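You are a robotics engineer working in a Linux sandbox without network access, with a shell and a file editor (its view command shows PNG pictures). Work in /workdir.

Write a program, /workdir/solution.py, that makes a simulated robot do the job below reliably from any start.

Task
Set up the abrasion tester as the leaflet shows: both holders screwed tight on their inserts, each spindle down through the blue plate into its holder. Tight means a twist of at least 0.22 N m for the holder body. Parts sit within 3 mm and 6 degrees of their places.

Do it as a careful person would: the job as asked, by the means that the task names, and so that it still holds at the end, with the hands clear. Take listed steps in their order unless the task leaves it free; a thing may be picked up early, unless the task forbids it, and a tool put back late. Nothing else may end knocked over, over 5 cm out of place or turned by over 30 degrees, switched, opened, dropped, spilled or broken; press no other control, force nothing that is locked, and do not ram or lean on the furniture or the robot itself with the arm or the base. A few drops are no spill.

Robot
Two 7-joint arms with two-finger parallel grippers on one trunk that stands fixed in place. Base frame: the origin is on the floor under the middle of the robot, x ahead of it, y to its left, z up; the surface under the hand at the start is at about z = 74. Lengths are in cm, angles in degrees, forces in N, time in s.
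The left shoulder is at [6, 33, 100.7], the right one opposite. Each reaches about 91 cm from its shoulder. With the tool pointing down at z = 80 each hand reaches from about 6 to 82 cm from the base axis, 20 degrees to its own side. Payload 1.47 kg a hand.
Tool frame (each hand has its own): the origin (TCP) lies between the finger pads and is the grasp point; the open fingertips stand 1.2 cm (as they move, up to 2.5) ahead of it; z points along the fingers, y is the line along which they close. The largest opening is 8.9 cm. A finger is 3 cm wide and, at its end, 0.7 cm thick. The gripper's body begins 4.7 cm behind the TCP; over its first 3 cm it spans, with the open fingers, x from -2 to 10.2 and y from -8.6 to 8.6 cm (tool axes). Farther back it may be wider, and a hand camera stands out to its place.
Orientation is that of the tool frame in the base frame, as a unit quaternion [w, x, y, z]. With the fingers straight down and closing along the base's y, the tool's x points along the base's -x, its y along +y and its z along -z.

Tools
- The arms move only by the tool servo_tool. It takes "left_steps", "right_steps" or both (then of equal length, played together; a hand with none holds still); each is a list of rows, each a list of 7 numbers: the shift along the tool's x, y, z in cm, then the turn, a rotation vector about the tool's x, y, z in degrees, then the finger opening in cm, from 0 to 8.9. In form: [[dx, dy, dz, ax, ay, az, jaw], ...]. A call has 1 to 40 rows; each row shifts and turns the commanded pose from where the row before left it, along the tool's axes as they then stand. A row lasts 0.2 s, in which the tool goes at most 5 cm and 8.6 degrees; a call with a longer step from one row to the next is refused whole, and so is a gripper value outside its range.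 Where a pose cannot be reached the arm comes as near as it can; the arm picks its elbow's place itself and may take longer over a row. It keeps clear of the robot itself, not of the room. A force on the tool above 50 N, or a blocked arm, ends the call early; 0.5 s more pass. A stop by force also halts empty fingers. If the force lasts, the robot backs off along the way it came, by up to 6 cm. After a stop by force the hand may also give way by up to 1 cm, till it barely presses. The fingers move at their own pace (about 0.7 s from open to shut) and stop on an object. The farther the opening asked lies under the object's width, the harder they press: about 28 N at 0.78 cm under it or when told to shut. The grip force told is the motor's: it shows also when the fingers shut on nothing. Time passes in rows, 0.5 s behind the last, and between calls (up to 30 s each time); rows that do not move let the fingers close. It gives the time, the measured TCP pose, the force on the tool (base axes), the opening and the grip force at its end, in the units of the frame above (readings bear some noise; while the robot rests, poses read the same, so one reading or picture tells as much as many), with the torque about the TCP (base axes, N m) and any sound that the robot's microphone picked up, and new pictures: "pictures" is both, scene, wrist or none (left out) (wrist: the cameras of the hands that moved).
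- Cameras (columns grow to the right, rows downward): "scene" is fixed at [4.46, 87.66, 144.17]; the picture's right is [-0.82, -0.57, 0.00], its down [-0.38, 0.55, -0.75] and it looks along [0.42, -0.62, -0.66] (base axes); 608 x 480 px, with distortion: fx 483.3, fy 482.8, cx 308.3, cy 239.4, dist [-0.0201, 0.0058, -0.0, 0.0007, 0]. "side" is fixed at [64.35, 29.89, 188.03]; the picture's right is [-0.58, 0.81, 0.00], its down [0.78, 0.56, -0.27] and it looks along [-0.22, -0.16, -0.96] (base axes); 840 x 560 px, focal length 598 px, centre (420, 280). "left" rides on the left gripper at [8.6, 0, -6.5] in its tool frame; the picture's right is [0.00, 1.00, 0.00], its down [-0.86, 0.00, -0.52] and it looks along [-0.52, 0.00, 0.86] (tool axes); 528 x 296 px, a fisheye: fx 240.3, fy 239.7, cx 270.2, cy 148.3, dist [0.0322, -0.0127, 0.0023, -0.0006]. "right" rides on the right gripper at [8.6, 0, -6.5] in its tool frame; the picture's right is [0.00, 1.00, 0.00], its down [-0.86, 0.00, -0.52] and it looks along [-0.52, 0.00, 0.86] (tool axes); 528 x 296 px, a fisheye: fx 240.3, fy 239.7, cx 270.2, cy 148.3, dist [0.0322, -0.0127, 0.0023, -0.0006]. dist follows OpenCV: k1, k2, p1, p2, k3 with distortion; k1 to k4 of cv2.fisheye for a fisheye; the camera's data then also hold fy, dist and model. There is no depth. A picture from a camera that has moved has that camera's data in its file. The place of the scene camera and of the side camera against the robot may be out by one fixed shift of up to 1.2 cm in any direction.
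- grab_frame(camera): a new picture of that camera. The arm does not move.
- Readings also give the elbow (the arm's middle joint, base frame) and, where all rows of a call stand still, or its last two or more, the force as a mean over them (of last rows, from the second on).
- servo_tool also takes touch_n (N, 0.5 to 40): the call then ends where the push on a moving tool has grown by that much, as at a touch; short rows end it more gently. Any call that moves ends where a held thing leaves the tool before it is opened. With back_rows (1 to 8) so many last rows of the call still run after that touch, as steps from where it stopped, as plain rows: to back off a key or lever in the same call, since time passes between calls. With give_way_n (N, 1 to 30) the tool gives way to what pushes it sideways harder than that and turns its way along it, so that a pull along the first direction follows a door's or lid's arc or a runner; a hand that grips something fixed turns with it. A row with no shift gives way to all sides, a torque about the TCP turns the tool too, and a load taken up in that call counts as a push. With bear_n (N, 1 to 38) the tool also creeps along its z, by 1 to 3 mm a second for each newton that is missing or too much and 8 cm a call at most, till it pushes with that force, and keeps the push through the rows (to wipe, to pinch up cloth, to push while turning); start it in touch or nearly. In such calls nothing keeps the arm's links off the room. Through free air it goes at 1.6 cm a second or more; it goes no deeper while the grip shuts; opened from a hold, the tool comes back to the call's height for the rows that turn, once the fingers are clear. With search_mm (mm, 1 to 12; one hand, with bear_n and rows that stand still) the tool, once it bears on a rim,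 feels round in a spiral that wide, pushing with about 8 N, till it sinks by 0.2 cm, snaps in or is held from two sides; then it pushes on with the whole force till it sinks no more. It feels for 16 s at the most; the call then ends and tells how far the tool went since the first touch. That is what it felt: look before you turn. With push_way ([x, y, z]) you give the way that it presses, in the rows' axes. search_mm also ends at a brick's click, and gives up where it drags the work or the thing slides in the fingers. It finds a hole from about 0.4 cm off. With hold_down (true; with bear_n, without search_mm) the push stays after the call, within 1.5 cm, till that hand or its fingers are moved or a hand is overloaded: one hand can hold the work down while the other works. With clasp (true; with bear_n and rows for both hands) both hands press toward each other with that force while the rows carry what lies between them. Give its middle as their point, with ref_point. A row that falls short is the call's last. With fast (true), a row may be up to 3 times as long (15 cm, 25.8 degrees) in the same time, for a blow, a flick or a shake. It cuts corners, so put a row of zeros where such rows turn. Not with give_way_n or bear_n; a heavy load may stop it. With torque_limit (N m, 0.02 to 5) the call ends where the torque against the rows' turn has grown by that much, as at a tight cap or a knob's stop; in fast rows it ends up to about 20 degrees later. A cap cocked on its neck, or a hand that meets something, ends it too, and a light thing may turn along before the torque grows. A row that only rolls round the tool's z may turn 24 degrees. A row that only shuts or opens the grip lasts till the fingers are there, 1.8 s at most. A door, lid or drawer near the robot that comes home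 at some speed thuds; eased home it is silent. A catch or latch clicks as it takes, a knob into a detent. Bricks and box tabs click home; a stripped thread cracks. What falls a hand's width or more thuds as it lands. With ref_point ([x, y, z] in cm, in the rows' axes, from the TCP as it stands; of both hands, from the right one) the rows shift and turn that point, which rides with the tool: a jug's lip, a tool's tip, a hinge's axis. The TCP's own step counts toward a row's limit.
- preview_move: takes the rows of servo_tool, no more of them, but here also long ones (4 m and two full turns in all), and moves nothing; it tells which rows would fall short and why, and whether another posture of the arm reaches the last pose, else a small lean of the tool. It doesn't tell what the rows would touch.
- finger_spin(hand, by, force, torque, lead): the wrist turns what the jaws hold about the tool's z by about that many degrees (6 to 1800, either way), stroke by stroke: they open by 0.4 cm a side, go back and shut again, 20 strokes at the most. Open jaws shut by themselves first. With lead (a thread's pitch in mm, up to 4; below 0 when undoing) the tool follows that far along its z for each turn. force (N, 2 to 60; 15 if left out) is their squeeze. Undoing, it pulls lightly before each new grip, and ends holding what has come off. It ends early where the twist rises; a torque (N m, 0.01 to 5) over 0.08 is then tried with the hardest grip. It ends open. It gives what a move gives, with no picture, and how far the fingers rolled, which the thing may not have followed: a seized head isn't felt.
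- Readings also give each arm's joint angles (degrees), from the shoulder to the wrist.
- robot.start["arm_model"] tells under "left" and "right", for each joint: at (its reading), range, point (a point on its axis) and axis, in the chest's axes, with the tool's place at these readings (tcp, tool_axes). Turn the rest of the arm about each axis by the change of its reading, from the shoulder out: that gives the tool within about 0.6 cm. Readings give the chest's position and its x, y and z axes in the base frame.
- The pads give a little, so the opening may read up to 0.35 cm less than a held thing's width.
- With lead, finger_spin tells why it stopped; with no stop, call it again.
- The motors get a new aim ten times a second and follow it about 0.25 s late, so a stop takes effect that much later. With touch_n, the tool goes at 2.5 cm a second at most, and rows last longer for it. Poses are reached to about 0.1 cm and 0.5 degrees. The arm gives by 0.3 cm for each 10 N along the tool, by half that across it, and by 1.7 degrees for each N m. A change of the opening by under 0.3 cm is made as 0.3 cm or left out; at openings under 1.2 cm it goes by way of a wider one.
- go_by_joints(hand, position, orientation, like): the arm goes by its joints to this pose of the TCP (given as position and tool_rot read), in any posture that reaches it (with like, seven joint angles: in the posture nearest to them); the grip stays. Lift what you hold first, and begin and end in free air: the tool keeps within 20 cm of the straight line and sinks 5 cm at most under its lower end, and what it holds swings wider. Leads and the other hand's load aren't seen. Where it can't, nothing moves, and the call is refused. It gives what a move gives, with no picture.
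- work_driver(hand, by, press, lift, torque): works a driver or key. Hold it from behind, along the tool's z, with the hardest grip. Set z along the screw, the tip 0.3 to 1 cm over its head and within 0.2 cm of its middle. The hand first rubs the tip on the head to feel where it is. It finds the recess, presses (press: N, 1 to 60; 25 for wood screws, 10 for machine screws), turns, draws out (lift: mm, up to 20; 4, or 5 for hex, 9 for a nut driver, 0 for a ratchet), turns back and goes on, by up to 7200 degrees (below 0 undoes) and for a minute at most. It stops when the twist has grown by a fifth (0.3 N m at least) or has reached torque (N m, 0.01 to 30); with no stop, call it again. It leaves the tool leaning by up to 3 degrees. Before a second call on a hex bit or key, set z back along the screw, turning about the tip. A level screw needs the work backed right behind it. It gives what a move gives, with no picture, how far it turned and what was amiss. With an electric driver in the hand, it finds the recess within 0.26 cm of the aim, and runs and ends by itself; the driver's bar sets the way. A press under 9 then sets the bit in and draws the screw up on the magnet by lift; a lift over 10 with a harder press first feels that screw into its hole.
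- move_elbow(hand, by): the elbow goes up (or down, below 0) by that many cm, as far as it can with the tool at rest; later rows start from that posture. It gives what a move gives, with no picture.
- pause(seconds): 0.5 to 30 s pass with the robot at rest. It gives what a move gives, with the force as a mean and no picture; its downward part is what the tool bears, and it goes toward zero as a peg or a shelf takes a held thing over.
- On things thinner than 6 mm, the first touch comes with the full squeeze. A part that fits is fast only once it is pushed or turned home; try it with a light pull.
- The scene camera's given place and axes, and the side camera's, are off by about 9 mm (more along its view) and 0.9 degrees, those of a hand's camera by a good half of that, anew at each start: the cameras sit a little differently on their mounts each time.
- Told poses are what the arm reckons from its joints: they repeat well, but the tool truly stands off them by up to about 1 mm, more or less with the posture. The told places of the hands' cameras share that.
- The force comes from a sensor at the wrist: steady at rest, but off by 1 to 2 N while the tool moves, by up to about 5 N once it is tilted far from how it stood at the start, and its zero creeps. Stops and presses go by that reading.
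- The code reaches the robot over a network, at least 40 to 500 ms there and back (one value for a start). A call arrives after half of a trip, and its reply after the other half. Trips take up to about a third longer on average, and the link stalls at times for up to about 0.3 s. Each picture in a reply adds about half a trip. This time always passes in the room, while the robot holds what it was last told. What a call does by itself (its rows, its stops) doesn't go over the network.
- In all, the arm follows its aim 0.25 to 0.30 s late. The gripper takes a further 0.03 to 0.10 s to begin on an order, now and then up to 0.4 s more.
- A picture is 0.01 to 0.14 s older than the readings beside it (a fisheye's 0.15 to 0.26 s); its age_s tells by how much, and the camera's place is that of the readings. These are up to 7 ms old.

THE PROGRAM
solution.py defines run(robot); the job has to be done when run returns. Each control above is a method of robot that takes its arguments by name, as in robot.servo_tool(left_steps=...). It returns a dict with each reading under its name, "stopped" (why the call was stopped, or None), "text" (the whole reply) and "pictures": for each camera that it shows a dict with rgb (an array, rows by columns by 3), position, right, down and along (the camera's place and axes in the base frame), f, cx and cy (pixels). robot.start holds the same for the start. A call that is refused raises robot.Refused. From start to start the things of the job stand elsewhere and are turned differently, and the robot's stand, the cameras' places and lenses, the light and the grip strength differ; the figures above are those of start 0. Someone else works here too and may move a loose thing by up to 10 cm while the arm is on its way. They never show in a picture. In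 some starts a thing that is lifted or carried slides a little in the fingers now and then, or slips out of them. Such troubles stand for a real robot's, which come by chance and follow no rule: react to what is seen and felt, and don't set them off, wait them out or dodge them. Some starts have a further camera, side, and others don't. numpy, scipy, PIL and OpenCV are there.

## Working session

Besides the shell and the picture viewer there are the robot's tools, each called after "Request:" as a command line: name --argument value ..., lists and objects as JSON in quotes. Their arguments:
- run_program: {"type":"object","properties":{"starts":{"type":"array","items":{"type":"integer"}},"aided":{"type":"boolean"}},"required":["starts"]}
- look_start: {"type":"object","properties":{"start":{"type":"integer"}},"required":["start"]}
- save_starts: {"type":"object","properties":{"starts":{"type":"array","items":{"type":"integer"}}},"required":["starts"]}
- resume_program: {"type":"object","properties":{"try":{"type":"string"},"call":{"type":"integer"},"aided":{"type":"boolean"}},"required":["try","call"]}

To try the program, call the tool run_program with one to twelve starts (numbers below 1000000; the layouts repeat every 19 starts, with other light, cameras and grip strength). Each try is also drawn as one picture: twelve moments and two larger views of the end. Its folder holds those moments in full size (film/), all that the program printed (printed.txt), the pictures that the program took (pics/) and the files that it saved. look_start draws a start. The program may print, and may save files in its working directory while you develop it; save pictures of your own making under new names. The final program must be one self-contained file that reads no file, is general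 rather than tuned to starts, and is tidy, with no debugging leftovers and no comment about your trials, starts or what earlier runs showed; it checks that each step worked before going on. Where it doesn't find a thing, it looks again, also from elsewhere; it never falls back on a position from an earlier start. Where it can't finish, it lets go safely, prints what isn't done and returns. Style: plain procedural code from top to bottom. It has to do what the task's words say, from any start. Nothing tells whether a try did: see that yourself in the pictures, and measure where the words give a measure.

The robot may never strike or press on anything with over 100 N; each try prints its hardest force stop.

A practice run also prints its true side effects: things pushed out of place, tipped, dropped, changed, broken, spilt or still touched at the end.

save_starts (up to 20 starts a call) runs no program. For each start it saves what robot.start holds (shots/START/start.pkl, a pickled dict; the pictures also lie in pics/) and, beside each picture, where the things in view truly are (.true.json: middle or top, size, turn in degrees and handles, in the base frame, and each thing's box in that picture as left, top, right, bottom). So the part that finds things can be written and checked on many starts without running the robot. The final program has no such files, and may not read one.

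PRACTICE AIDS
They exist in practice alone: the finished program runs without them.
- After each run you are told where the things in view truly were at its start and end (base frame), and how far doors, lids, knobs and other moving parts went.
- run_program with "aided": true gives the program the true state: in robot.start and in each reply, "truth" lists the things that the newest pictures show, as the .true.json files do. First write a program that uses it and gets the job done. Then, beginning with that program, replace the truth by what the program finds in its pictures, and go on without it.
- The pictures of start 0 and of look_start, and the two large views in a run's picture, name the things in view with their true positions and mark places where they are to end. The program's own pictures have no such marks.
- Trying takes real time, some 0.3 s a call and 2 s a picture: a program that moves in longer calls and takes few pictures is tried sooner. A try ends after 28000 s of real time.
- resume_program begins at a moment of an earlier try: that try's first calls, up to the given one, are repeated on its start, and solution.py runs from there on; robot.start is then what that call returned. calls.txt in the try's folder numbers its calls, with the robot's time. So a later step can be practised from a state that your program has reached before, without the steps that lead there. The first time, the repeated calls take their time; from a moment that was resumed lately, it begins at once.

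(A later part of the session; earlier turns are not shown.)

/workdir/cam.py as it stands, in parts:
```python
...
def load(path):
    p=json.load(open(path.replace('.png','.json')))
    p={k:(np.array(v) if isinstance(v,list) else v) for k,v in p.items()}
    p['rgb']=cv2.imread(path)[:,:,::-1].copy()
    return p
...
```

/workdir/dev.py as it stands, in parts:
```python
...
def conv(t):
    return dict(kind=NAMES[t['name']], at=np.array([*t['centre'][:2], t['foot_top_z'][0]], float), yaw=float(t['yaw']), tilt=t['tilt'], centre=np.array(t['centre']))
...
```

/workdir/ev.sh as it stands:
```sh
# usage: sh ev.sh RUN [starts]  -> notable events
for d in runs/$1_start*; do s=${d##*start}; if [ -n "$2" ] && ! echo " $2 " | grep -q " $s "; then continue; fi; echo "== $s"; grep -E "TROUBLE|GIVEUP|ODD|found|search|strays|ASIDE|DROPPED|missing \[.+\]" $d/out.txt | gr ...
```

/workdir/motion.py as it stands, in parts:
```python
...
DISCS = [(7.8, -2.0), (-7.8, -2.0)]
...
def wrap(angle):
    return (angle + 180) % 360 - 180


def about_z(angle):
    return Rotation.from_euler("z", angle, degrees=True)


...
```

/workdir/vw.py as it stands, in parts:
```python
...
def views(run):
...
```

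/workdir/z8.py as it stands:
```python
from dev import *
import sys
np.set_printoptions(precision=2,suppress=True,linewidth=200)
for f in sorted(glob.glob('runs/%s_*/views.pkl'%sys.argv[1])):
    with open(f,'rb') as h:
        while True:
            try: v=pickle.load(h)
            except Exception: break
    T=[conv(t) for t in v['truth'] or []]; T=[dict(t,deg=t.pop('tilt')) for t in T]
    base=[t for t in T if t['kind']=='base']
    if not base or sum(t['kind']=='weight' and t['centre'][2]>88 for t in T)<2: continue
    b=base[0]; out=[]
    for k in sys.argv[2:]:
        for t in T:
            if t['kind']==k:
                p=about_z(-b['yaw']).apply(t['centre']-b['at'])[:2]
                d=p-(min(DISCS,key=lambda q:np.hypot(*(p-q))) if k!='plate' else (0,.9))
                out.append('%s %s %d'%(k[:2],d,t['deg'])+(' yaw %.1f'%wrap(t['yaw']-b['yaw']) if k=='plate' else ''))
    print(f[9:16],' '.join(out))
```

Request:
run_program --starts '[96,97,98,99,100,101,102,103,104,105,106,107]' --aided true

```text
start 96: the program ran to its end; ended at 1376 s after 669 calls; force stops 0; side effects: none; picture: runs/042_start96/film.png
truly, at the start (base frame, cm): abrasion tester base middle [60.0, 26.9, 79.4], turned -179.0 degrees; guide plate middle [73.5, 58.9, 75.6], turned -21.0 degrees; steel ball middle [70.6, 7.0, 74.9], turned -56.0 degrees; steel ball middle [78.2, 10.3, 74.9], turned 122.0 degrees; steel ball middle [66.1, 3.4, 74.9], turned -36.0 degrees; clamp ring middle [49.7, 45.3, 74.7], turned -82.0 degrees; specimen cup middle [81.0, -16.9, 74.7], turned -177.0 degrees; pressing insert middle [55.3, 12.1, 74.9], turned -176.0 degrees; spindle middle [73.5, -13.2, 79.4], turned -90.0 degrees; loading weight middle [47.8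, 10.7, 75.3], turned -120.0 degrees; clamp ring middle [45.9, 68.8, 74.7], turned -44.0 degrees; specimen cup middle [51.8, -17.5, 74.7], turned 154.0 degrees; pressing insert middle [71.4, -24.7, 74.9], turned -46.0 degrees; spindle middle [73.5, -17.8, 79.4], turned -90.0 degrees; loading weight middle [65.0, -14.0, 75.3], turned 173.0 degrees; holder body middle [45.7, -6.3, 75.6], turned 3.0 degrees
truly, at the end (base frame, cm): abrasion tester base middle [60.0, 26.9, 79.4], turned -179.0 degrees; guide plate middle [60.1, 26.0, 85.2], turned -179.0 degrees; steel ball middle [59.8, 31.0, 82.6], turned -46.0 degrees; steel ball middle [71.4, 21.4, 82.6], turned 111.0 degrees; steel ball middle [49.0, 21.0, 82.6], turned -20.0 degrees; clamp ring middle [52.2, 28.8, 78.1], turned -102.0 degrees; specimen cup middle [52.2, 28.7, 79.5], turned -38.0 degrees; pressing insert middle [67.9, 29.1, 80.0], turned -51.0 degrees; spindle middle [67.9, 29.1, 86.5], turned -59.0 degrees; loading weight middle [52.3, 29.1, 89.2], turned -66.0 degrees; clamp ring middle [67.8, 29.0, 78.1], turned -94.0 degrees; specimen cup middle [67.9, 29.1, 79.5], turned -146.0 degrees; pressing insert middle [52.2, 28.7, 80.0], turned 43.0 degrees; spindle middle [52.3, 28.9, 86.5], turned -52.0 degrees; loading weight middle [68.0, 29.1, 89.2], turned -158.0 degrees; holder body middle [67.9, 29.1, 81.2], turned 101.0 degrees

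start 97: the program ran to its end; ended at 1221 s after 635 calls; force stops 0; side effects: none; picture: runs/042_start97/film.png
truly, at the start (base frame, cm): abrasion tester base middle [43.7, 26.1, 79.4], turned -90.0 degrees; guide plate middle [56.3, 63.1, 75.6], turned -83.0 degrees; steel ball middle [63.2, 16.1, 74.9], turned -110.0 degrees; steel ball middle [66.8, 1.3, 74.9], turned -136.0 degrees; steel ball middle [65.2, -5.7, 74.9], turned 46.0 degrees; clamp ring middle [34.7, 53.0, 74.7], turned -108.0 degrees; specimen cup middle [28.8, 40.1, 74.7], turned 157.0 degrees; pressing insert middle [49.0, -7.6, 74.9], turned -38.0 degrees; spindle middle [58.5, -8.2, 79.4], turned -90.0 degrees; loading weight middle [59.1, 28.5, 75.3], turned -46.0 degrees; clamp ring middle [39.1, 70.5, 74.7], turned -93.0 degrees; specimen cup middle [28.3, 25.0, 74.7], turned -151.0 degrees; pressing insert middle [42.1, -6.7, 74.9], turned -162.0 degrees; spindle middle [58.5, -12.8, 79.4], turned -90.0 degrees; loading weight middle [32.3, -8.3, 75.3], turned -75.0 degrees; holder body middle [39.8, 2.7, 75.6], turned 121.0 degrees
truly, at the end (base frame, cm): abrasion tester base middle [43.7, 26.1, 79.4], turned -90.0 degrees; guide plate middle [44.6, 26.1, 85.2], turned -89.0 degrees; steel ball middle [39.7, 26.1, 82.6], turned 40.0 degrees; steel ball middle [49.2, 37.4, 82.6], turned -106.0 degrees; steel ball middle [49.5, 14.9, 82.6], turned 96.0 degrees; clamp ring middle [41.6, 33.8, 78.1], turned -128.0 degrees; specimen cup middle [41.6, 33.9, 79.5], turned 82.0 degrees; pressing insert middle [41.7, 18.3, 80.0], turned 51.0 degrees; spindle middle [41.6, 33.9, 86.5], turned 0.0 degrees; loading weight middle [41.5, 34.0, 89.2], turned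 -87.0 degrees; clamp ring middle [41.7, 18.2, 78.1], turned -163.0 degrees; specimen cup middle [41.7, 18.3, 79.5], turned 68.0 degrees; pressing insert middle [41.6, 33.9, 80.0], turned -68.0 degrees; spindle middle [41.8, 18.3, 86.5], turned -90.0 degrees; loading weight middle [41.8, 18.3, 89.2], turned -35.0 degrees; holder body middle [41.6, 33.9, 81.2], turned -165.0 degrees

start 98: the program ran to its end; ended at 1169 s after 603 calls; force stops 0; side effects: none; picture: runs/042_start98/film.png
truly, at the start (base frame, cm): abrasion tester base middle [56.0, 12.2, 79.4], turned -88.0 degrees; guide plate middle [71.8, 51.3, 75.6], turned 75.0 degrees; steel ball middle [59.1, -17.9, 74.9], turned 165.0 degrees; steel ball middle [45.3, -26.9, 74.9], turned 178.0 degrees; steel ball middle [74.8, 14.9, 74.9], turned 101.0 degrees; clamp ring middle [49.6, 36.4, 74.7], turned -92.0 degrees; specimen cup middle [50.0, -13.9, 74.7], turned 89.0 degrees; pressing insert middle [51.0, -27.3, 74.9], turned -65.0 degrees; spindle middle [72.2, -25.7, 79.4], turned -97.0 degrees; loading weight middle [75.9, -39.5, 75.3], turned -21.0 degrees; clamp ring middle [46.9, 59.3, 74.7], turned 75.0 degrees; specimen cup middle [59.6, -23.3, 74.7], turned -82.0 degrees; pressing insert middle [73.4, 6.8, 74.9], turned -136.0 degrees; spindle middle [71.6, -30.3, 79.4], turned -97.0 degrees; loading weight middle [67.1, -38.5, 75.3], turned 46.0 degrees; holder body middle [40.4, 4.4, 75.6], turned -80.0 degrees
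truly, at the end (base frame, cm): abrasion tester base middle [56.0, 12.2, 79.4], turned -88.0 degrees; guide plate middle [56.9, 12.1, 85.2], turned -88.0 degrees; steel ball middle [62.0, 1.2, 82.6], turned -136.0 degrees; steel ball middle [51.9, 12.0, 82.6], turned -153.0 degrees; steel ball middle [61.3, 23.5, 82.6], turned 92.0 degrees; clamp ring middle [53.7, 19.9, 78.1], turned -112.0 degrees; specimen cup middle [53.8, 19.8, 79.5], turned -123.0 degrees; pressing insert middle [54.3, 4.1, 80.0], turned -3.0 degrees; spindle middle [54.4, 4.1, 86.5], turned -37.0 degrees; loading weight middle [53.8, 19.7, 89.2], turned 38.0 degrees; clamp ring middle [54.3, 4.3, 78.1], turned 7.0 degrees; specimen cup middle [54.3, 4.2, 79.5], turned -117.0 degrees; pressing insert middle [53.7, 19.8, 80.0], turned -58.0 degrees; spindle middle [53.7, 19.8, 86.5], turned -50.0 degrees; loading weight middle [54.4, 4.1, 89.2], turned 66.0 degrees; holder body middle [53.8, 19.8, 81.2], turned -1.0 degrees

start 99: the program ran to its end; ended at 1189 s after 609 calls; force stops 0; side effects: none; picture: runs/042_start99/film.png
truly, at the start (base frame, cm): abrasion tester base middle [53.0, 22.0, 79.4], turned -90.0 degrees; guide plate middle [64.7, 61.6, 75.6], turned -97.0 degrees; steel ball middle [54.3, -11.4, 74.9], turned 78.0 degrees; steel ball middle [64.9, -11.7, 74.9], turned 80.0 degrees; steel ball middle [48.1, -26.4, 74.9], turned -138.0 degrees; clamp ring middle [47.0, 50.4, 74.7], turned -100.0 degrees; specimen cup middle [42.3, 0.5, 74.7], turned 43.0 degrees; pressing insert middle [43.8, -15.5, 74.9], turned -64.0 degrees; spindle middle [76.2, -13.3, 79.4], turned -92.0 degrees; loading weight middle [51.0, -3.3, 75.3], turned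 72.0 degrees; clamp ring middle [43.6, 68.6, 74.7], turned 92.0 degrees; specimen cup middle [42.0, -26.9, 74.7], turned 9.0 degrees; pressing insert middle [38.6, 9.8, 74.9], turned -15.0 degrees; spindle middle [76.0, -17.9, 79.4], turned -92.0 degrees; loading weight middle [59.4, -0.3, 75.3], turned -34.0 degrees; holder body middle [67.9, -19.1, 75.6], turned 172.0 degrees
truly, at the end (base frame, cm): abrasion tester base middle [53.0, 22.0, 79.4], turned -90.0 degrees; guide plate middle [53.9, 22.0, 85.2], turned -90.0 degrees; steel ball middle [58.7, 33.2, 82.6], turned 118.0 degrees; steel ball middle [58.8, 10.9, 82.6], turned 137.0 degrees; steel ball middle [49.0, 22.1, 82.6], turned -94.0 degrees; clamp ring middle [51.0, 29.9, 78.1], turned -130.0 degrees; specimen cup middle [51.0, 29.8, 79.5], turned -172.0 degrees; pressing insert middle [51.0, 29.9, 80.0], turned 32.0 degrees; spindle middle [51.0, 29.8, 86.5], turned -61.0 degrees; loading weight middle [51.0, 29.7, 89.2], turned 112.0 degrees; clamp ring middle [51.0, 14.1, 78.1], turned 23.0 degrees; specimen cup middle [51.1, 14.2, 79.5], turned 19.0 degrees; pressing insert middle [51.0, 14.1, 80.0], turned 38.0 degrees; spindle middle [51.0, 14.2, 86.5], turned -52.0 degrees; loading weight middle [51.0, 14.1, 89.2], turned 6.0 degrees; holder body middle [51.0, 29.8, 81.2], turned -117.0 degrees

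start 100: the program ran to its end; ended at 1628 s after 723 calls; force stops 1, the hardest at 50 N; side effects: none; picture: runs/042_start100/film.png
truly, at the start (base frame, cm): abrasion tester base middle [54.2, 12.9, 79.4], turned -87.0 degrees; guide plate middle [71.2, 53.8, 75.6], turned 93.0 degrees; steel ball middle [69.9, -6.7, 74.9], turned 158.0 degrees; steel ball middle [70.2, 4.1, 74.9], turned -51.0 degrees; steel ball middle [38.8, -17.3, 74.9], turned -151.0 degrees; clamp ring middle [54.2, 40.2, 74.7], turned -89.0 degrees; specimen cup middle [44.2, -22.0, 74.7], turned -87.0 degrees; pressing insert middle [39.0, 19.7, 74.9], turned 12.0 degrees; spindle middle [61.0, -23.7, 79.4], turned -86.0 degrees; loading weight middle [51.3, -14.7, 75.3], turned -91.0 degrees; clamp ring middle [52.8, 57.4, 74.7], turned 34.0 degrees; specimen cup middle [39.1, -0.7, 74.7], turned -137.0 degrees; pressing insert middle [75.6, -17.2, 74.9], turned 143.0 degrees; spindle middle [61.4, -28.3, 79.4], turned -86.0 degrees; loading weight middle [87.5, -20.9, 75.3], turned -63.0 degrees; holder body middle [39.7, -32.3, 75.6], turned 151.0 degrees
truly, at the end (base frame, cm): abrasion tester base middle [54.2, 12.9, 79.4], turned -87.0 degrees; guide plate middle [55.1, 12.8, 85.2], turned -86.0 degrees; steel ball middle [50.2, 12.6, 82.6], turned -176.0 degrees; steel ball middle [60.6, 2.0, 82.6], turned -99.0 degrees; steel ball middle [59.3, 24.3, 82.6], turned -101.0 degrees; clamp ring middle [51.8, 20.5, 78.1], turned -109.0 degrees; specimen cup middle [52.7, 5.0, 79.5], turned -34.0 degrees; pressing insert middle [51.8, 20.4, 80.0], turned 159.0 degrees; spindle middle [51.8, 20.4, 86.5], turned -47.0 degrees; loading weight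 middle [52.7, 4.9, 89.2], turned -70.0 degrees; clamp ring middle [52.8, 4.9, 78.1], turned -26.0 degrees; specimen cup middle [51.7, 20.4, 79.5], turned 72.0 degrees; pressing insert middle [52.7, 5.0, 80.0], turned -124.0 degrees; spindle middle [52.7, 4.9, 86.5], turned 3.0 degrees; loading weight middle [51.8, 20.5, 89.2], turned -24.0 degrees; holder body middle [52.7, 5.0, 81.2], turned -106.0 degrees

start 101: the program ran to its end; ended at 1518 s after 716 calls; force stops 0; side effects: none; picture: runs/042_start101/film.png
truly, at the start (base frame, cm): abrasion tester base middle [45.1, 23.0, 79.4], turned -85.0 degrees; guide plate middle [69.2, 59.8, 75.6], turned 41.0 degrees; steel ball middle [28.4, 3.8, 74.9], turned -42.0 degrees; steel ball middle [54.4, -5.1, 75.5], turned -108.0 degrees; steel ball middle [30.2, -28.5, 74.9], turned -25.0 degrees; clamp ring middle [36.3, 50.9, 74.7], turned 170.0 degrees; specimen cup middle [32.2, -2.3, 74.7], turned 117.0 degrees; pressing insert middle [45.4, -9.0, 74.9], turned 151.0 degrees; spindle middle [55.7, -10.5, 79.4], turned -94.0 degrees; loading weight middle [28.1, 12.1, 75.3], turned -129.0 degrees; clamp ring middle [31.6, 69.3, 74.7], turned -10.0 degrees; specimen cup middle [41.8, 1.1, 74.7], turned 1.0 degrees; pressing insert middle [26.0, -17.5, 74.9], turned 143.0 degrees; spindle middle [55.4, -15.1, 79.4], turned -94.0 degrees; loading weight middle [35.4, -13.0, 75.3], turned -90.0 degrees; holder body middle [44.6, -23.0, 75.6], turned 80.0 degrees
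truly, at the end (base frame, cm): abrasion tester base middle [45.1, 23.0, 79.4], turned -85.0 degrees; guide plate middle [46.1, 23.1, 85.2], turned -85.0 degrees; steel ball middle [41.1, 22.8, 82.6], turned -10.0 degrees; steel ball middle [51.6, 12.4, 82.6], turned -49.0 degrees; steel ball middle [50.0, 34.6, 82.6], turned 45.0 degrees; clamp ring middle [43.8, 15.1, 78.1], turned 111.0 degrees; specimen cup middle [43.8, 15.0, 79.5], turned 177.0 degrees; pressing insert middle [43.8, 14.9, 80.0], turned -150.0 degrees; spindle middle [42.7, 30.6, 86.5], turned 177.0 degrees; loading weight middle [43.9, 15.3, 89.2], turned -145.0 degrees; clamp ring middle [42.5, 30.6, 78.1], turned -60.0 degrees; specimen cup middle [42.5, 30.6, 79.5], turned 159.0 degrees; pressing insert middle [42.5, 30.7, 80.0], turned -89.0 degrees; spindle middle [43.8, 15.1, 86.5], turned -92.0 degrees; loading weight middle [42.8, 30.6, 89.2], turned -30.0 degrees; holder body middle [42.5, 30.6, 81.2], turned -170.0 degrees

start 102: the program ran to its end; ended at 1411 s after 657 calls; force stops 0; side effects: none; picture: runs/042_start102/film.png
truly, at the start (base frame, cm): abrasion tester base middle [49.1, 12.0, 79.4], turned 175.0 degrees; guide plate middle [67.1, 49.2, 75.6], turned 160.0 degrees; steel ball middle [39.1, -6.2, 74.9], turned -117.0 degrees; steel ball middle [38.6, -11.4, 74.9], turned 83.0 degrees; steel ball middle [34.5, -18.7, 74.9], turned 108.0 degrees; clamp ring middle [43.5, 35.5, 74.7], turned -4.0 degrees; specimen cup middle [48.6, -19.7, 74.7], turned 39.0 degrees; pressing insert middle [49.2, -38.5, 74.9], turned -98.0 degrees; spindle middle [63.9, -16.9, 79.4], turned -98.0 degrees; loading weight middle [81.9, -18.6,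 75.3], turned 139.0 degrees; clamp ring middle [38.9, 56.6, 74.7], turned -91.0 degrees; specimen cup middle [54.1, -5.3, 74.7], turned 137.0 degrees; pressing insert middle [35.6, -35.1, 74.9], turned 173.0 degrees; spindle middle [63.3, -21.5, 79.4], turned -98.0 degrees; loading weight middle [49.7, -28.5, 75.3], turned -117.0 degrees; holder body middle [36.4, -25.3, 75.6], turned 77.0 degrees
truly, at the end (base frame, cm): abrasion tester base middle [49.1, 12.0, 79.4], turned 175.0 degrees; guide plate middle [49.1, 11.1, 85.2], turned 175.0 degrees; steel ball middle [49.6, 15.9, 82.6], turned -79.0 degrees; steel ball middle [37.5, 7.3, 82.6], turned 105.0 degrees; steel ball middle [59.8, 5.2, 82.6], turned 138.0 degrees; clamp ring middle [41.6, 14.8, 78.1], turned -34.0 degrees; specimen cup middle [41.6, 14.7, 79.5], turned 127.0 degrees; pressing insert middle [57.1, 13.3, 80.0], turned 24.0 degrees; spindle middle [41.6, 14.6, 86.5], turned -97.0 degrees; loading weight middle [57.1, 13.2, 89.2], turned -149.0 degrees; clamp ring middle [57.1, 13.3, 78.1], turned -152.0 degrees; specimen cup middle [57.1, 13.3, 79.5], turned -168.0 degrees; pressing insert middle [41.6, 14.6, 80.0], turned -82.0 degrees; spindle middle [57.1, 13.2, 86.5], turned -68.0 degrees; loading weight middle [41.6, 14.6, 89.2], turned -78.0 degrees; holder body middle [57.1, 13.3, 81.2], turned 175.0 degrees

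start 103: the program ran to its end; ended at 1193 s after 637 calls; force stops 0; side effects: none; picture: runs/042_start103/film.png
truly, at the start (base frame, cm): abrasion tester base middle [43.0, 12.0, 79.4], turned -90.0 degrees; guide plate middle [62.2, 48.9, 75.6], turned 179.0 degrees; steel ball middle [62.0, 8.2, 74.9], turned 44.0 degrees; steel ball middle [27.6, -17.0, 74.9], turned -174.0 degrees; steel ball middle [46.7, -20.9, 74.9], turned -89.0 degrees; clamp ring middle [35.1, 41.0, 74.7], turned 85.0 degrees; specimen cup middle [28.3, 22.7, 74.7], turned 94.0 degrees; pressing insert middle [28.6, 3.4, 74.9], turned -34.0 degrees; spindle middle [58.5, -23.2, 79.4], turned -90.0 degrees; loading weight middle [37.2, -9.9, 75.3], turned -66.0 degrees; clamp ring middle [37.3, 60.0, 74.7], turned 152.0 degrees; specimen cup middle [58.7, 0.2, 74.7], turned 129.0 degrees; pressing insert middle [40.4, -21.8, 74.9], turned 93.0 degrees; spindle middle [58.5, -27.8, 79.4], turned -90.0 degrees; loading weight middle [33.6, -17.9, 75.3], turned 170.0 degrees; holder body middle [48.1, -29.6, 75.6], turned -24.0 degrees
truly, at the end (base frame, cm): abrasion tester base middle [43.0, 12.0, 79.4], turned -90.0 degrees; guide plate middle [43.9, 12.0, 85.2], turned -91.0 degrees; steel ball middle [48.8, 23.3, 82.6], turned 104.0 degrees; steel ball middle [39.1, 12.0, 82.6], turned -172.0 degrees; steel ball middle [48.7, 0.9, 82.6], turned -50.0 degrees; clamp ring middle [41.0, 4.2, 78.1], turned -46.0 degrees; specimen cup middle [41.1, 19.9, 79.5], turned 158.0 degrees; pressing insert middle [41.0, 19.9, 80.0], turned 36.0 degrees; spindle middle [40.9, 4.2, 86.5], turned -100.0 degrees; loading weight middle [41.0, 19.9, 89.2], turned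 -15.0 degrees; clamp ring middle [41.0, 19.7, 78.1], turned 92.0 degrees; specimen cup middle [41.0, 4.2, 79.5], turned 99.0 degrees; pressing insert middle [40.9, 4.2, 80.0], turned 164.0 degrees; spindle middle [41.0, 19.9, 86.5], turned -41.0 degrees; loading weight middle [41.0, 4.3, 89.2], turned -171.0 degrees; holder body middle [41.1, 19.9, 81.2], turned 90.0 degrees

start 104: the program ran to its end; ended at 1436 s after 627 calls; force stops 0; side effects: none; picture: runs/042_start104/film.png
truly, at the start (base frame, cm): abrasion tester base middle [36.3, 26.7, 79.4], turned -88.0 degrees; guide plate middle [52.1, 62.8, 75.6], turned -87.0 degrees; steel ball middle [52.6, 25.7, 74.9], turned 68.0 degrees; steel ball middle [23.8, -1.4, 74.9], turned -116.0 degrees; steel ball middle [23.4, 4.0, 74.9], turned -65.0 degrees; clamp ring middle [33.7, 51.7, 74.7], turned -96.0 degrees; specimen cup middle [24.0, -12.1, 74.7], turned -179.0 degrees; pressing insert middle [22.1, 24.8, 74.9], turned -12.0 degrees; spindle middle [52.6, -8.6, 79.4], turned -92.0 degrees; loading weight middle [32.9, -5.4, 75.3], turned -144.0 degrees; clamp ring middle [33.7, 72.8, 74.7], turned 163.0 degrees; specimen cup middle [35.3, -25.5, 74.7], turned 61.0 degrees; pressing insert middle [60.6, -4.9, 74.9], turned -24.0 degrees; spindle middle [52.5, -13.2, 79.4], turned -92.0 degrees; loading weight middle [45.1, -21.7, 75.3], turned -27.0 degrees; holder body middle [42.3, 3.6, 75.6], turned 104.0 degrees
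truly, at the end (base frame, cm): abrasion tester base middle [36.3, 26.7, 79.4], turned -88.0 degrees; guide plate middle [37.2, 26.8, 85.2], turned -89.0 degrees; steel ball middle [41.7, 38.1, 82.6], turned 88.0 degrees; steel ball middle [42.3, 15.7, 82.6], turned -107.0 degrees; steel ball middle [32.3, 26.6, 82.6], turned -66.0 degrees; clamp ring middle [34.0, 34.4, 78.1], turned -126.0 degrees; specimen cup middle [34.5, 18.8, 79.5], turned -81.0 degrees; pressing insert middle [34.4, 18.8, 80.0], turned 127.0 degrees; spindle middle [34.1, 34.6, 86.5], turned -50.0 degrees; loading weight middle [34.1, 34.6, 89.2], turned -83.0 degrees; clamp ring middle [34.5, 18.8, 78.1], turned 123.0 degrees; specimen cup middle [34.1, 34.5, 79.5], turned -173.0 degrees; pressing insert middle [34.1, 34.5, 80.0], turned 44.0 degrees; spindle middle [34.5, 19.0, 86.5], turned -92.0 degrees; loading weight middle [34.6, 19.1, 89.2], turned 14.0 degrees; holder body middle [34.5, 18.8, 81.2], turned 166.0 degrees

start 105: the program ran to its end; ended at 1228 s after 646 calls; force stops 0; side effects: none; picture: runs/042_start105/film.png
truly, at the start (base frame, cm): abrasion tester base middle [53.0, 17.0, 79.4], turned -90.0 degrees; guide plate middle [72.5, 58.5, 75.6], turned -157.0 degrees; steel ball middle [70.0, -4.3, 75.5], turned -98.0 degrees; steel ball middle [78.0, -23.8, 74.9], turned -131.0 degrees; steel ball middle [57.3, -25.4, 74.9], turned -166.0 degrees; clamp ring middle [44.4, 44.8, 74.7], turned -148.0 degrees; specimen cup middle [68.4, 21.1, 74.7], turned -43.0 degrees; pressing insert middle [38.5, 3.0, 74.9], turned 9.0 degrees; spindle middle [68.4, -14.0, 79.4], turned -89.0 degrees; loading weight middle [37.7, 15.5, 75.3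], turned -71.0 degrees; clamp ring middle [46.2, 63.7, 74.7], turned -4.0 degrees; specimen cup middle [65.5, -31.7, 74.7], turned 170.0 degrees; pressing insert middle [57.9, -8.6, 74.9], turned 130.0 degrees; spindle middle [68.4, -18.6, 79.4], turned -89.0 degrees; loading weight middle [55.5, -31.0, 75.3], turned -179.0 degrees; holder body middle [47.4, -29.5, 75.6], turned -46.0 degrees
truly, at the end (base frame, cm): abrasion tester base middle [53.0, 17.0, 79.4], turned -90.0 degrees; guide plate middle [53.9, 17.0, 85.2], turned -90.0 degrees; steel ball middle [58.7, 28.1, 82.6], turned -80.0 degrees; steel ball middle [49.0, 16.9, 82.6], turned -93.0 degrees; steel ball middle [58.7, 5.7, 82.6], turned -166.0 degrees; clamp ring middle [51.0, 9.2, 78.1], turned 172.0 degrees; specimen cup middle [51.1, 24.8, 79.5], turned 8.0 degrees; pressing insert middle [51.0, 24.8, 80.0], turned 61.0 degrees; spindle middle [51.1, 24.7, 86.5], turned -60.0 degrees; loading weight middle [51.0, 24.8, 89.2], turned 78.0 degrees; clamp ring middle [51.0, 24.8, 78.1], turned -44.0 degrees; specimen cup middle [51.0, 9.2, 79.5], turned -168.0 degrees; pressing insert middle [50.9, 9.1, 80.0], turned -167.0 degrees; spindle middle [51.0, 9.1, 86.5], turned -90.0 degrees; loading weight middle [51.0, 9.1, 89.2], turned -139.0 degrees; holder body middle [51.0, 9.2, 81.2], turned 39.0 degrees

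start 106: the program ran to its end; ended at 1199 s after 608 calls; force stops 0; side effects: none; picture: runs/042_start106/film.png
truly, at the start (base frame, cm): abrasion tester base middle [43.5, 23.2, 79.4], turned -93.0 degrees; guide plate middle [57.3, 60.2, 75.6], turned -58.0 degrees; steel ball middle [57.7, 7.9, 74.9], turned 43.0 degrees; steel ball middle [48.7, 3.0, 74.9], turned 145.0 degrees; steel ball middle [33.9, 3.3, 74.9], turned -37.0 degrees; clamp ring middle [33.7, 50.1, 74.7], turned -92.0 degrees; specimen cup middle [27.6, 14.4, 74.7], turned 62.0 degrees; pressing insert middle [27.6, -7.5, 74.9], turned 92.0 degrees; spindle middle [58.5, -13.2, 79.4], turned -90.0 degrees; loading weight middle [48.2, -4.7, 75.3], turned 14.0 degrees; clamp ring middle [32.7, 70.7, 74.7], turned 10.0 degrees; specimen cup middle [32.2, -27.3, 74.7], turned -2.0 degrees; pressing insert middle [36.9, -3.4, 74.9], turned -96.0 degrees; spindle middle [58.5, -17.8, 79.4], turned -90.0 degrees; loading weight middle [50.4, -21.5, 75.3], turned -22.0 degrees; holder body middle [35.5, -17.2, 75.6], turned -150.0 degrees
truly, at the end (base frame, cm): abrasion tester base middle [43.5, 23.2, 79.4], turned -93.0 degrees; guide plate middle [44.4, 23.1, 85.2], turned -93.0 degrees; steel ball middle [49.9, 34.1, 82.6], turned 73.0 degrees; steel ball middle [39.6, 23.3, 82.6], turned -145.0 degrees; steel ball middle [48.5, 11.8, 82.6], turned -39.0 degrees; clamp ring middle [41.9, 31.1, 78.1], turned -93.0 degrees; specimen cup middle [41.1, 15.5, 79.5], turned 63.0 degrees; pressing insert middle [41.1, 15.5, 80.0], turned 170.0 degrees; spindle middle [41.9, 31.0, 86.5], turned -9.0 degrees; loading weight middle [41.9, 31.0, 89.2], turned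 54.0 degrees; clamp ring middle [41.1, 15.5, 78.1], turned -69.0 degrees; specimen cup middle [41.9, 31.0, 79.5], turned 161.0 degrees; pressing insert middle [41.9, 30.9, 80.0], turned 26.0 degrees; spindle middle [41.1, 15.5, 86.5], turned -100.0 degrees; loading weight middle [41.1, 15.6, 89.2], turned 18.0 degrees; holder body middle [41.9, 31.0, 81.2], turned -26.0 degrees

start 107: the program ran to its end; ended at 1163 s after 629 calls; force stops 0; side effects: none; picture: runs/042_start107/film.png
truly, at the start (base frame, cm): abrasion tester base middle [58.0, 27.0, 79.4], turned -90.0 degrees; guide plate middle [76.6, 57.3, 75.6], turned 0.0 degrees; steel ball middle [77.8, 13.5, 74.9], turned -126.0 degrees; steel ball middle [46.6, -5.5, 74.9], turned 162.0 degrees; steel ball middle [81.7, -11.1, 74.9], turned -37.0 degrees; clamp ring middle [54.0, 55.5, 74.7], turned -84.0 degrees; specimen cup middle [46.0, 4.9, 74.7], turned 83.0 degrees; pressing insert middle [51.7, -2.6, 74.9], turned -13.0 degrees; spindle middle [74.7, -6.5, 79.4], turned -92.0 degrees; loading weight middle [63.3, 2.8, 75.3], turned -25.0 degrees; clamp ring middle [55.6, 75.6, 74.7], turned 126.0 degrees; specimen cup middle [73.0, 25.3, 74.7], turned 44.0 degrees; pressing insert middle [43.8, 11.9, 74.9], turned -158.0 degrees; spindle middle [74.6, -11.1, 79.4], turned -92.0 degrees; loading weight middle [66.0, -7.5, 75.3], turned -100.0 degrees; holder body middle [64.9, -21.3, 75.6], turned -13.0 degrees
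truly, at the end (base frame, cm): abrasion tester base middle [58.0, 27.0, 79.4], turned -90.0 degrees; guide plate middle [59.0, 27.1, 85.2], turned -90.0 degrees; steel ball middle [54.0, 27.1, 82.6], turned -127.0 degrees; steel ball middle [63.8, 38.2, 82.6], turned -148.0 degrees; steel ball middle [63.8, 15.9, 82.6], turned -40.0 degrees; clamp ring middle [56.0, 19.1, 78.1], turned -124.0 degrees; specimen cup middle [56.1, 19.2, 79.5], turned 151.0 degrees; pressing insert middle [56.0, 19.2, 80.0], turned 36.0 degrees; spindle middle [56.1, 34.9, 86.5], turned -62.0 degrees; loading weight middle [56.1, 34.8, 89.2], turned 5.0 degrees; clamp ring middle [56.0, 34.8, 78.1], turned 76.0 degrees; specimen cup middle [56.1, 34.8, 79.5], turned 113.0 degrees; pressing insert middle [56.1, 34.8, 80.0], turned -110.0 degrees; spindle middle [56.0, 19.3, 86.5], turned -62.0 degrees; loading weight middle [56.0, 19.3, 89.2], turned -90.0 degrees; holder body middle [56.1, 19.2, 81.2], turned 53.0 degrees
```

```bash
cd /workdir; sh ev.sh 042 | cut -c1-150; python z8.py 042 cup plate spindle weight; cat runs/042_*/printed.txt
```

```text
== 100
455 1021 ODD servo_tool stopped in row 3 (left hand): the force on the tool passed its limit at 50 N  []
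455 1021 TROUBLE the push on the holder was stopped
== 101
73 190 TROUBLE the ring is not where it was
82 211  search [31.8 69.2] [36.49 73.2  73.96] ev 0.84 err [ 0.09 -0.01 -0.04] tilt 0/0
82 211 found ring [36.49 73.19 74.  ] slant 0
624 1293  search [42.6 30.6] [51.44 30.87 84.53] ev 0.77 err [0.1  0.03 0.05] tilt 75/75
624 1293 found spindle [51.44 30.87 84.53] slant 75
624 1293 plan spindle [51.4 30.9 84.5] slant 75 ASIDE [40.7 -1.5 77.2] lean 16 left lean 0/-75 pad [0.   0.   2.23] yaws 359 320 cost 3.0
650 1363  search [47.5 -7.2] [47.47 -7.36 74.76] ev 0.73 err [0.01 0.09 0.32] tilt 84/84
650 1363 found spindle [47.47 -7.36 74.76] slant 84
== 102
523 1118 ODD servo_tool stopped in row 5 (left hand): the held thing left the tool []
523 1118 TROUBLE the plate slipped out
534 1142  search [66.4 47.8] [67.21 49.8  74.03] ev 0.79 err [-0.09 -0.1   0.03] tilt 0/0
534 1142 found plate [67.21 49.8  74.  ] slant 0
626 1337 ODD servo_tool stopped in row 4 (right hand): the held thing left the tool []
626 1337 TROUBLE the weight slipped out
635 1357  search [ 81.8 -18.8] [ 82.02 -19.37  73.91] ev 0.89 err [-0.07 -0.17 -0.04] tilt 0/0
635 1357 found weight [ 82.03 -19.37  74.  ] slant 0
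== 103
== 104
== 105
== 106
== 107
153 288  search [55.8 35.3] [55.85 35.23 78.74] ev 0.77 err [ 0.06  0.05 -0.06] tilt 2/0
153 288 found cup [55.86 35.25 78.8 ] slant 0
== 96
128 275 plan cup [ 81.  -16.8  74. ] slant 0 ASIDE [ 52.2 -17.3  76.8] lean 16 right lean 16/16 pad [-1.    0.    1.84] yaws 20 20 cost 8.0
153 339  search [ 51.7 -17.6] [ 51.76 -17.63  73.92] ev 0.80 err [-0.03 -0.03 -0.08] tilt 1/0
153 339 found cup [ 51.77 -17.63  74.  ] slant 0
== 97
315 617 TROUBLE the body is not where it was
329 649  search [ 37.5 -16.2] [ 37.19 -10.61  73.96] ev 0.80 err [ -4.39 -44.5   -5.59] tilt 1/0
329 649 found body [ 37.21 -10.6   74.  ] slant 0
== 98
== 99
344 670 ODD servo_tool None ['right hand out of reach, approached as far as the arm can: row 7 (row 7: the arm is stretched; short by 1.0 cm and 0.0 d
345 675 TROUBLE the right arm cannot reach [ 30. -63. 103.]
start10 cu [0.01 0.09] 0 cu [ 0.18 -0.1 ] 0 pl [ 0.15 -0.01] 0 yaw 1.0 sp [ 0.18 -0.  ] 1 sp [0.11 0.08] 0 we [0.11 0.08] 0 we [0.08 0.  ] 1
start10 cu [0.06 0.01] 0 cu [0.   0.07] 0 pl [-0.01  0.1 ] 0 yaw 0.0 sp [0.02 0.27] 2 sp [-0.04  0.02] 1 we [-0.23  0.13] 1 we [0.03 0.37] 2
start10 cu [-0.09 -0.04] 0 cu [-0.06  0.01] 0 pl [-0.08 -0.  ] 0 yaw 0.0 sp [-0.1   0.06] 0 sp [-0.06  0.11] 0 we [-0.06  0.11] 0 we [-0.1   0.06] 0
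start10 cu [-0.1  0.1] 0 cu [-0. -0.] 0 pl [ 0. -0.] 0 yaw -1.0 sp [-0.  -0.1] 0 sp [-0.1  0. ] 0 we [-0.1  0. ] 0 we [-0.1 -0. ] 0
start10 cu [ 0.03 -0.07] 0 cu [-0.07  0.07] 0 pl [-0.07  0.  ] 0 yaw -1.0 sp [-0.17  0.08] 1 sp [-0.17 -0.07] 1 we [-0.17  0.08] 1 we [-0.26  0.04] 1
start10 cu [-0.   0.1] 0 cu [ 0. -0.] 0 pl [ 0. -0.] 0 yaw 0.0 sp [0.1 0.1] 0 sp [ 0.1 -0. ] 1 we [-0.  0.] 0 we [ 0.1 -0. ] 1
start10 cu [0.02 0.01] 0 cu [ 0.09 -0.01] 0 pl [0.05 0.  ] 0 yaw 0.0 sp [ 0.09 -0.01] 0 sp [0.02 0.01] 1 we [ 0.09 -0.01] 0 we [-0.08  0.  ] 1
start10 cu [0.  0.1] 0 cu [0.  0.1] 0 pl [-0.1  0.1] 0 yaw 0.0 sp [-0.1  0.1] 0 sp [-0.1 -0. ] 1 we [0.  0.1] 0 we [-0.1 -0. ] 1
start96 cu [-0.03  0.06] 0 cu [-0.14 -0.06] 0 pl [-0.08  0.  ] 0 yaw 0.0 sp [-0.14 -0.06] 1 sp [-0.14 -0.13] 3 we [-0.14 -0.33] 3 we [-0.24 -0.06] 1
start97 cu [ 0.  -0.1] 0 cu [ 0. -0.] 0 pl [ 0. -0.] 0 yaw 1.0 sp [ 0.  -0.1] 1 sp [0.  0.1] 0 we [-0.1 -0.2] 1 we [0.  0.1] 0
start98 cu [0.13 0.07] 0 cu [0.14 0.02] 0 pl [ 0.13 -0.  ] 0 yaw 0.0 sp [0.24 0.12] 0 sp [ 0.12 -0.03] 1 we [0.23 0.06] 1 we [0.24 0.12] 0
start99 cu [-0.  0.] 0 cu [0.  0.1] 0 pl [ 0. -0.] 0 yaw 0.0 sp [-0.  0.] 0 sp [ 0. -0.] 0 we [0.1 0. ] 0 we [ 0.1 -0. ] 0
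```

```bash
cd /workdir && cat > z9.py <<'E'
from dev import *
import sys
np.set_printoptions(precision=2,suppress=True,linewidth=200)
for f in sorted(glob.glob('runs/%s/views.pkl'%sys.argv[1])):
    print(f); last=None
    with open(f,'rb') as h:
        while True:
            try: v=pickle.load(h)
            except Exception: break
            T=[conv(t) for t in v['truth'] or []]; T=[dict(t,deg=t.pop('tilt')) for t in T]
            base=[t for t in T if t['kind']=='base']
            if not base or not any(t['kind']=='plate' and t['centre'][2]>85 and t['centre'][2]<85.4 for t in T): continue
            b=base[0]; out=[]
            for k in ('cup','plate','spindle','weight'):
                for t in T:
                    if t['kind']==k and t['centre'][2]>79.45 and (k!='spindle' or 86.3<t['centre'][2]<86.7) and (k!='weight' or 89<t['centre'][2]<89.4):
                        p=about_z(-b['yaw']).apply(t['centre']-b['at'])[:2]
                        d=p-(min(DISCS,key=lambda q:np.hypot(*(p-q))) if k!='plate' else (0,.9))
                        out.append('%s%s(%d,%d)%s'%(k[0],'+-'[int(p[0]<0)] if k!='plate' else '',*(d*100).round(),'/%d'%t['deg'] if t['deg'] else '')+('y%.0f'%wrap(t['yaw']-b['yaw']) if k=='plate' else ''))
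            if out!=last: print('  ',v['call'],v['tag'][:5],' '.join(out))
            last=out
E
python z9.py '042_start9[678]'; python z9.py '042_start10[14]'; for s in 96 101; do grep -E "^(6[0-9][0-9]|7[0-9][0-9]) " runs/042_start$s/out.txt | grep -vE "elbow|joints|slide" | tail -22 | cut -c1-150; done
```

```text
runs/042_start96/views.pkl
   583 see_c c+(-3,6) c-(-4,-6) p(-8,0)y0
   602 see_c c+(-3,6) c-(-4,-6) p(-8,0)y0 s+(-13,7)
   629 see_c c+(-3,6) c-(-14,-6) p(-8,0)y0 s-(-14,-6) s+(-13,7)
   648 see_c c+(-3,6) c-(-14,-6) p(-8,0)y0 s-(-14,-6) s+(-3,6) w+(-3,6)
   666 see_c c+(-3,6) c-(-14,-6) p(-8,0)y0 s-(-14,-6)/1 s+(-14,-13)/3 w+(-14,-33)/3 w-(-24,-6)/1
runs/042_start97/views.pkl
   545 see_c c-(0,-10) c+(0,0) p(0,0)y1
   564 see_c c-(0,-10) c+(0,0) p(0,0)y0 s+(0,10)
   590 see_c c-(0,-10) c+(0,0) p(0,0)y1 s-(10,-10) s+(0,10)
   611 see_c c-(0,-10) c+(0,0) p(0,0)y1 s-(10,-10) s+(0,10) w+(0,10)
   633 see_c c-(0,-10) c+(0,0) p(0,0)y1 s-(0,-10)/1 s+(0,10) w-(-10,-20)/1 w+(0,10)
runs/042_start98/views.pkl
   522 see_c c-(13,17) c+(-6,3) p(13,0)y0
   545 see_c c-(13,17) c+(14,2) p(13,0)y1 s+(24,2)
   565 see_c c-(13,7) c+(14,2) p(13,0)y1 s+(24,2) s-(22,-4)
   581 see_c c-(13,7) c+(14,2) p(13,0)y1 s+(24,12) s-(22,-4) w+(24,12)
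   600 see_c c-(13,7) c+(14,2) p(13,0)y0 s+(24,12) s-(12,-3)/1 w-(23,6)/1 w+(24,12)
runs/042_start101/views.pkl
   554 see_c c+(6,1) c-(1,17) p(9,10)y-1
   573 see_c c+(6,1) c-(1,17) p(8,0)y0 s+(-4,2)
   586 aim c+(6,1) c-(1,17) p(8,0)y0 s+(6,1)
   669 see_c c+(6,1) c-(0,7) p(-2,1)y0 s-(-10,8) s+(-4,2)
   692 see_c c+(6,1) c-(0,7) p(-1,10)y-1 s-(-9,18)/2 s+(-4,2) w-(-7,38)/2
   713 see_c c+(6,1) c-(0,7) p(-1,10)y0 s-(2,27)/2 s+(-4,2)/1 w+(-23,13)/1 w-(3,37)/2
runs/042_start104/views.pkl
   535 see_c c+(3,-7) c-(3,7) p(3,0)y0
   558 see_c c+(3,-7) c-(3,7) p(-7,0)y-1 s+(-7,-17)
   581 see_c c+(3,-7) c-(-7,7) p(-7,0)y-1 s-(-7,7) s+(-7,-17)
   607 see_c c+(3,-7) c-(-7,7) p(-7,0)y-1 s-(-7,7) s+(-17,-7)/2 w+(-26,4)/2
   626 see_c c+(3,-7) c-(-7,7) p(-7,0)y-1 s-(-17,8)/1 s+(-17,-7)/1 w-(-17,8)/1 w+(-26,4)/1
602 1238   see see_closely spindle [ 0.03 -0.02  0.  ] sh 0.81 ev 0.86 err [-0.09 -0.04  0.  ] tilt 0/0
602 1238 plan spindle [ 73.2 -13.4  74.6] slant 0 [67.8 29.  81.7] left lean 28/28 pad [0.   0.   2.48] yaws 330 0 cost 6.8
608 1256   see see_closely spindle [0.17 0.11 0.  ] sh 0.74 ev 0.66 err [-0.13 -0.09 -0.  ] tilt 0/0
614 1270   see aim plate [-0.07 -0.09  0.  ] sh 0.93  err [-0.07 -0.12 -0.  ] tilt 0/0
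614 1270   see aim spindle [ 0.    0.   -0.11] sh 0.15  err [-0.09 -0.03 -0.04] tilt 0/0
625 1290   lowered True [ 0.1   0.11 -0.08] [ 1.6 -0.3  0. ] 0.79
629 1296   see see_closely spindle [0.09 0.1  0.  ] sh 0.67 ev 0.80 err [-0.04 -0.08  0.  ] tilt 0/0
629 1296 plan weight [47.8 10.8 74. ] slant 0 [52.2 28.7 87.8] left lean 0/0 pad [0.   0.   2.26] yaws 300 350 cost 0.1
632 1302   see see_closely weight [-0.02 -0.03  0.  ] sh 0.95 ev 0.85 err [-0.07  0.02  0.05] tilt 0/0
642 1319   see aim plate [-0.04 -0.02  0.  ] sh 0.77  err [-0.04 -0.05 -0.  ] tilt 0/0
642 1319   see aim weight [ 0.    0.   -0.26] sh 0.65  err [-0.   -0.02  0.13] tilt 0/0
644 1326   lowered True [0.   0.01 0.09] [ 1.   0.1 -2.4] 4.99
648 1331   see see_closely weight [-0.05 -0.02  0.  ] sh 0.94 ev 0.84 err [-0.04 -0.02 -0.  ] tilt 0/0
648 1331 plan weight [ 65. -14.  74.] slant 0 [67.8 29.  87.8] left lean 12/12 pad [-0.5   0.    2.26] yaws 330 0 cost 3.4
651 1338   see see_closely weight [-0.14 -0.03  0.  ] sh 0.96 ev 0.86 err [-0.14 -0.03  0.05] tilt 0/0
659 1353   see aim plate [-0.02 -0.02  0.  ] sh 0.81  err [-0.02 -0.05 -0.  ] tilt 0/0
659 1353   see aim weight [0. 0. 0.] sh 0.77  err [-0.1  -0.09 -0.  ] tilt 0/0
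662 1362   lowered True [ 0.1   0.03 -0.04] [ 1.3 -0.4 -2. ] 4.95
666 1367 MOVED spindle [52.2, 28.7, 86.5] [52.3, 28.9, 86.5] 3
666 1367   see see_closely weight [0.11 0.09 0.  ] sh 0.85 ev 0.81 err [-0.06 -0.02 -0.  ] tilt 0/1
626 1306   see see_closely spindle [-0.02 -0.03  0.  ] sh 0.69 ev 0.74 err [0.08 0.01 0.05] tilt 75/75
643 1348 MOVED spindle [46.7, 30.9, 85.7] [43.7, -4.5, 74.9] 84
650 1363  search [47.5 -7.2] [47.47 -7.36 74.76] ev 0.73 err [0.01 0.09 0.32] tilt 84/84
650 1363 found spindle [47.47 -7.36 74.76] slant 84
650 1363 plan spindle [47.5 -7.4 74.8] slant 84 [42.6 30.6 81.7] right lean -30/54 pad [0.   0.   1.78] yaws 142 60 cost 3.4
654 1384   see see_closely spindle [-0.18  0.03  0.  ] sh 0.70 ev 0.69 err [-0.17  0.13  0.32] tilt 84/84
660 1398   see aim plate [-0.28 -0.15  0.  ] sh 0.91  err [-0.12 -0.09 -0.  ] tilt 0/0
660 1398   see aim spindle [ 0.    0.   -0.28] sh 0.30  err [-0.06 -0.31  0.06] tilt 0/0
665 1409   lowered True [ 0.01 -0.06  0.02] [0.6 0.  0.2] 0.79
669 1415   see see_closely spindle [0.   0.08 0.  ] sh 0.80 ev 0.83 err [-0.12 -0.16  0.  ] tilt 0/0
669 1415 plan weight [ 35.2 -12.8  74. ] slant 0 [42.7 30.6 87.8] left lean 0/0 pad [0.   0.   2.26] yaws 300 0 cost 0.0
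675 1435   see see_closely weight [ 0.18 -0.28  0.  ] sh 0.96 ev 0.85 err [ 0.03 -0.03  0.05] tilt 0/0
685 1452   see aim plate [-0.05 -0.02  0.  ] sh 0.76  err [ 0.11 -0.06 -0.  ] tilt 0/0
685 1452   see aim weight [ 0.    0.   -0.07] sh 0.92  err [ 0.07  0.02 -0.01] tilt 0/0
688 1460   lowered True [0.02 0.06 0.01] [ 0.1  0.  -1.8] 4.99
692 1466   see see_closely weight [0.21 0.13 0.  ] sh 0.80 ev 0.78 err [ 0.02  0.03 -0.  ] tilt 0/2
692 1466 plan weight [28.2 12.  74. ] slant 0 [43.9 15.1 87.8] right lean 0/0 pad [0.   0.   2.26] yaws 60 50 cost 0.7
697 1480   see see_closely weight [-0.28  0.06  0.  ] sh 0.97 ev 0.84 err [-0.13 -0.04  0.05] tilt 0/0
704 1492   see aim plate [-0.11  0.09  0.  ] sh 0.58  err [-0.05  0.05 -0.  ] tilt 0/0
704 1492   see aim weight [0.   0.   0.07] sh 0.48  err [ 0.02 -0.12  0.21] tilt 0/1
709 1503   lowered True [0.04 0.01 0.18] [ 0.1 -0.3 -2.1] 4.84
713 1509   see see_closely weight [0.08 0.14 0.  ] sh 0.90 ev 0.82 err [-0.05 -0.01 -0.  ] tilt 0/1
```

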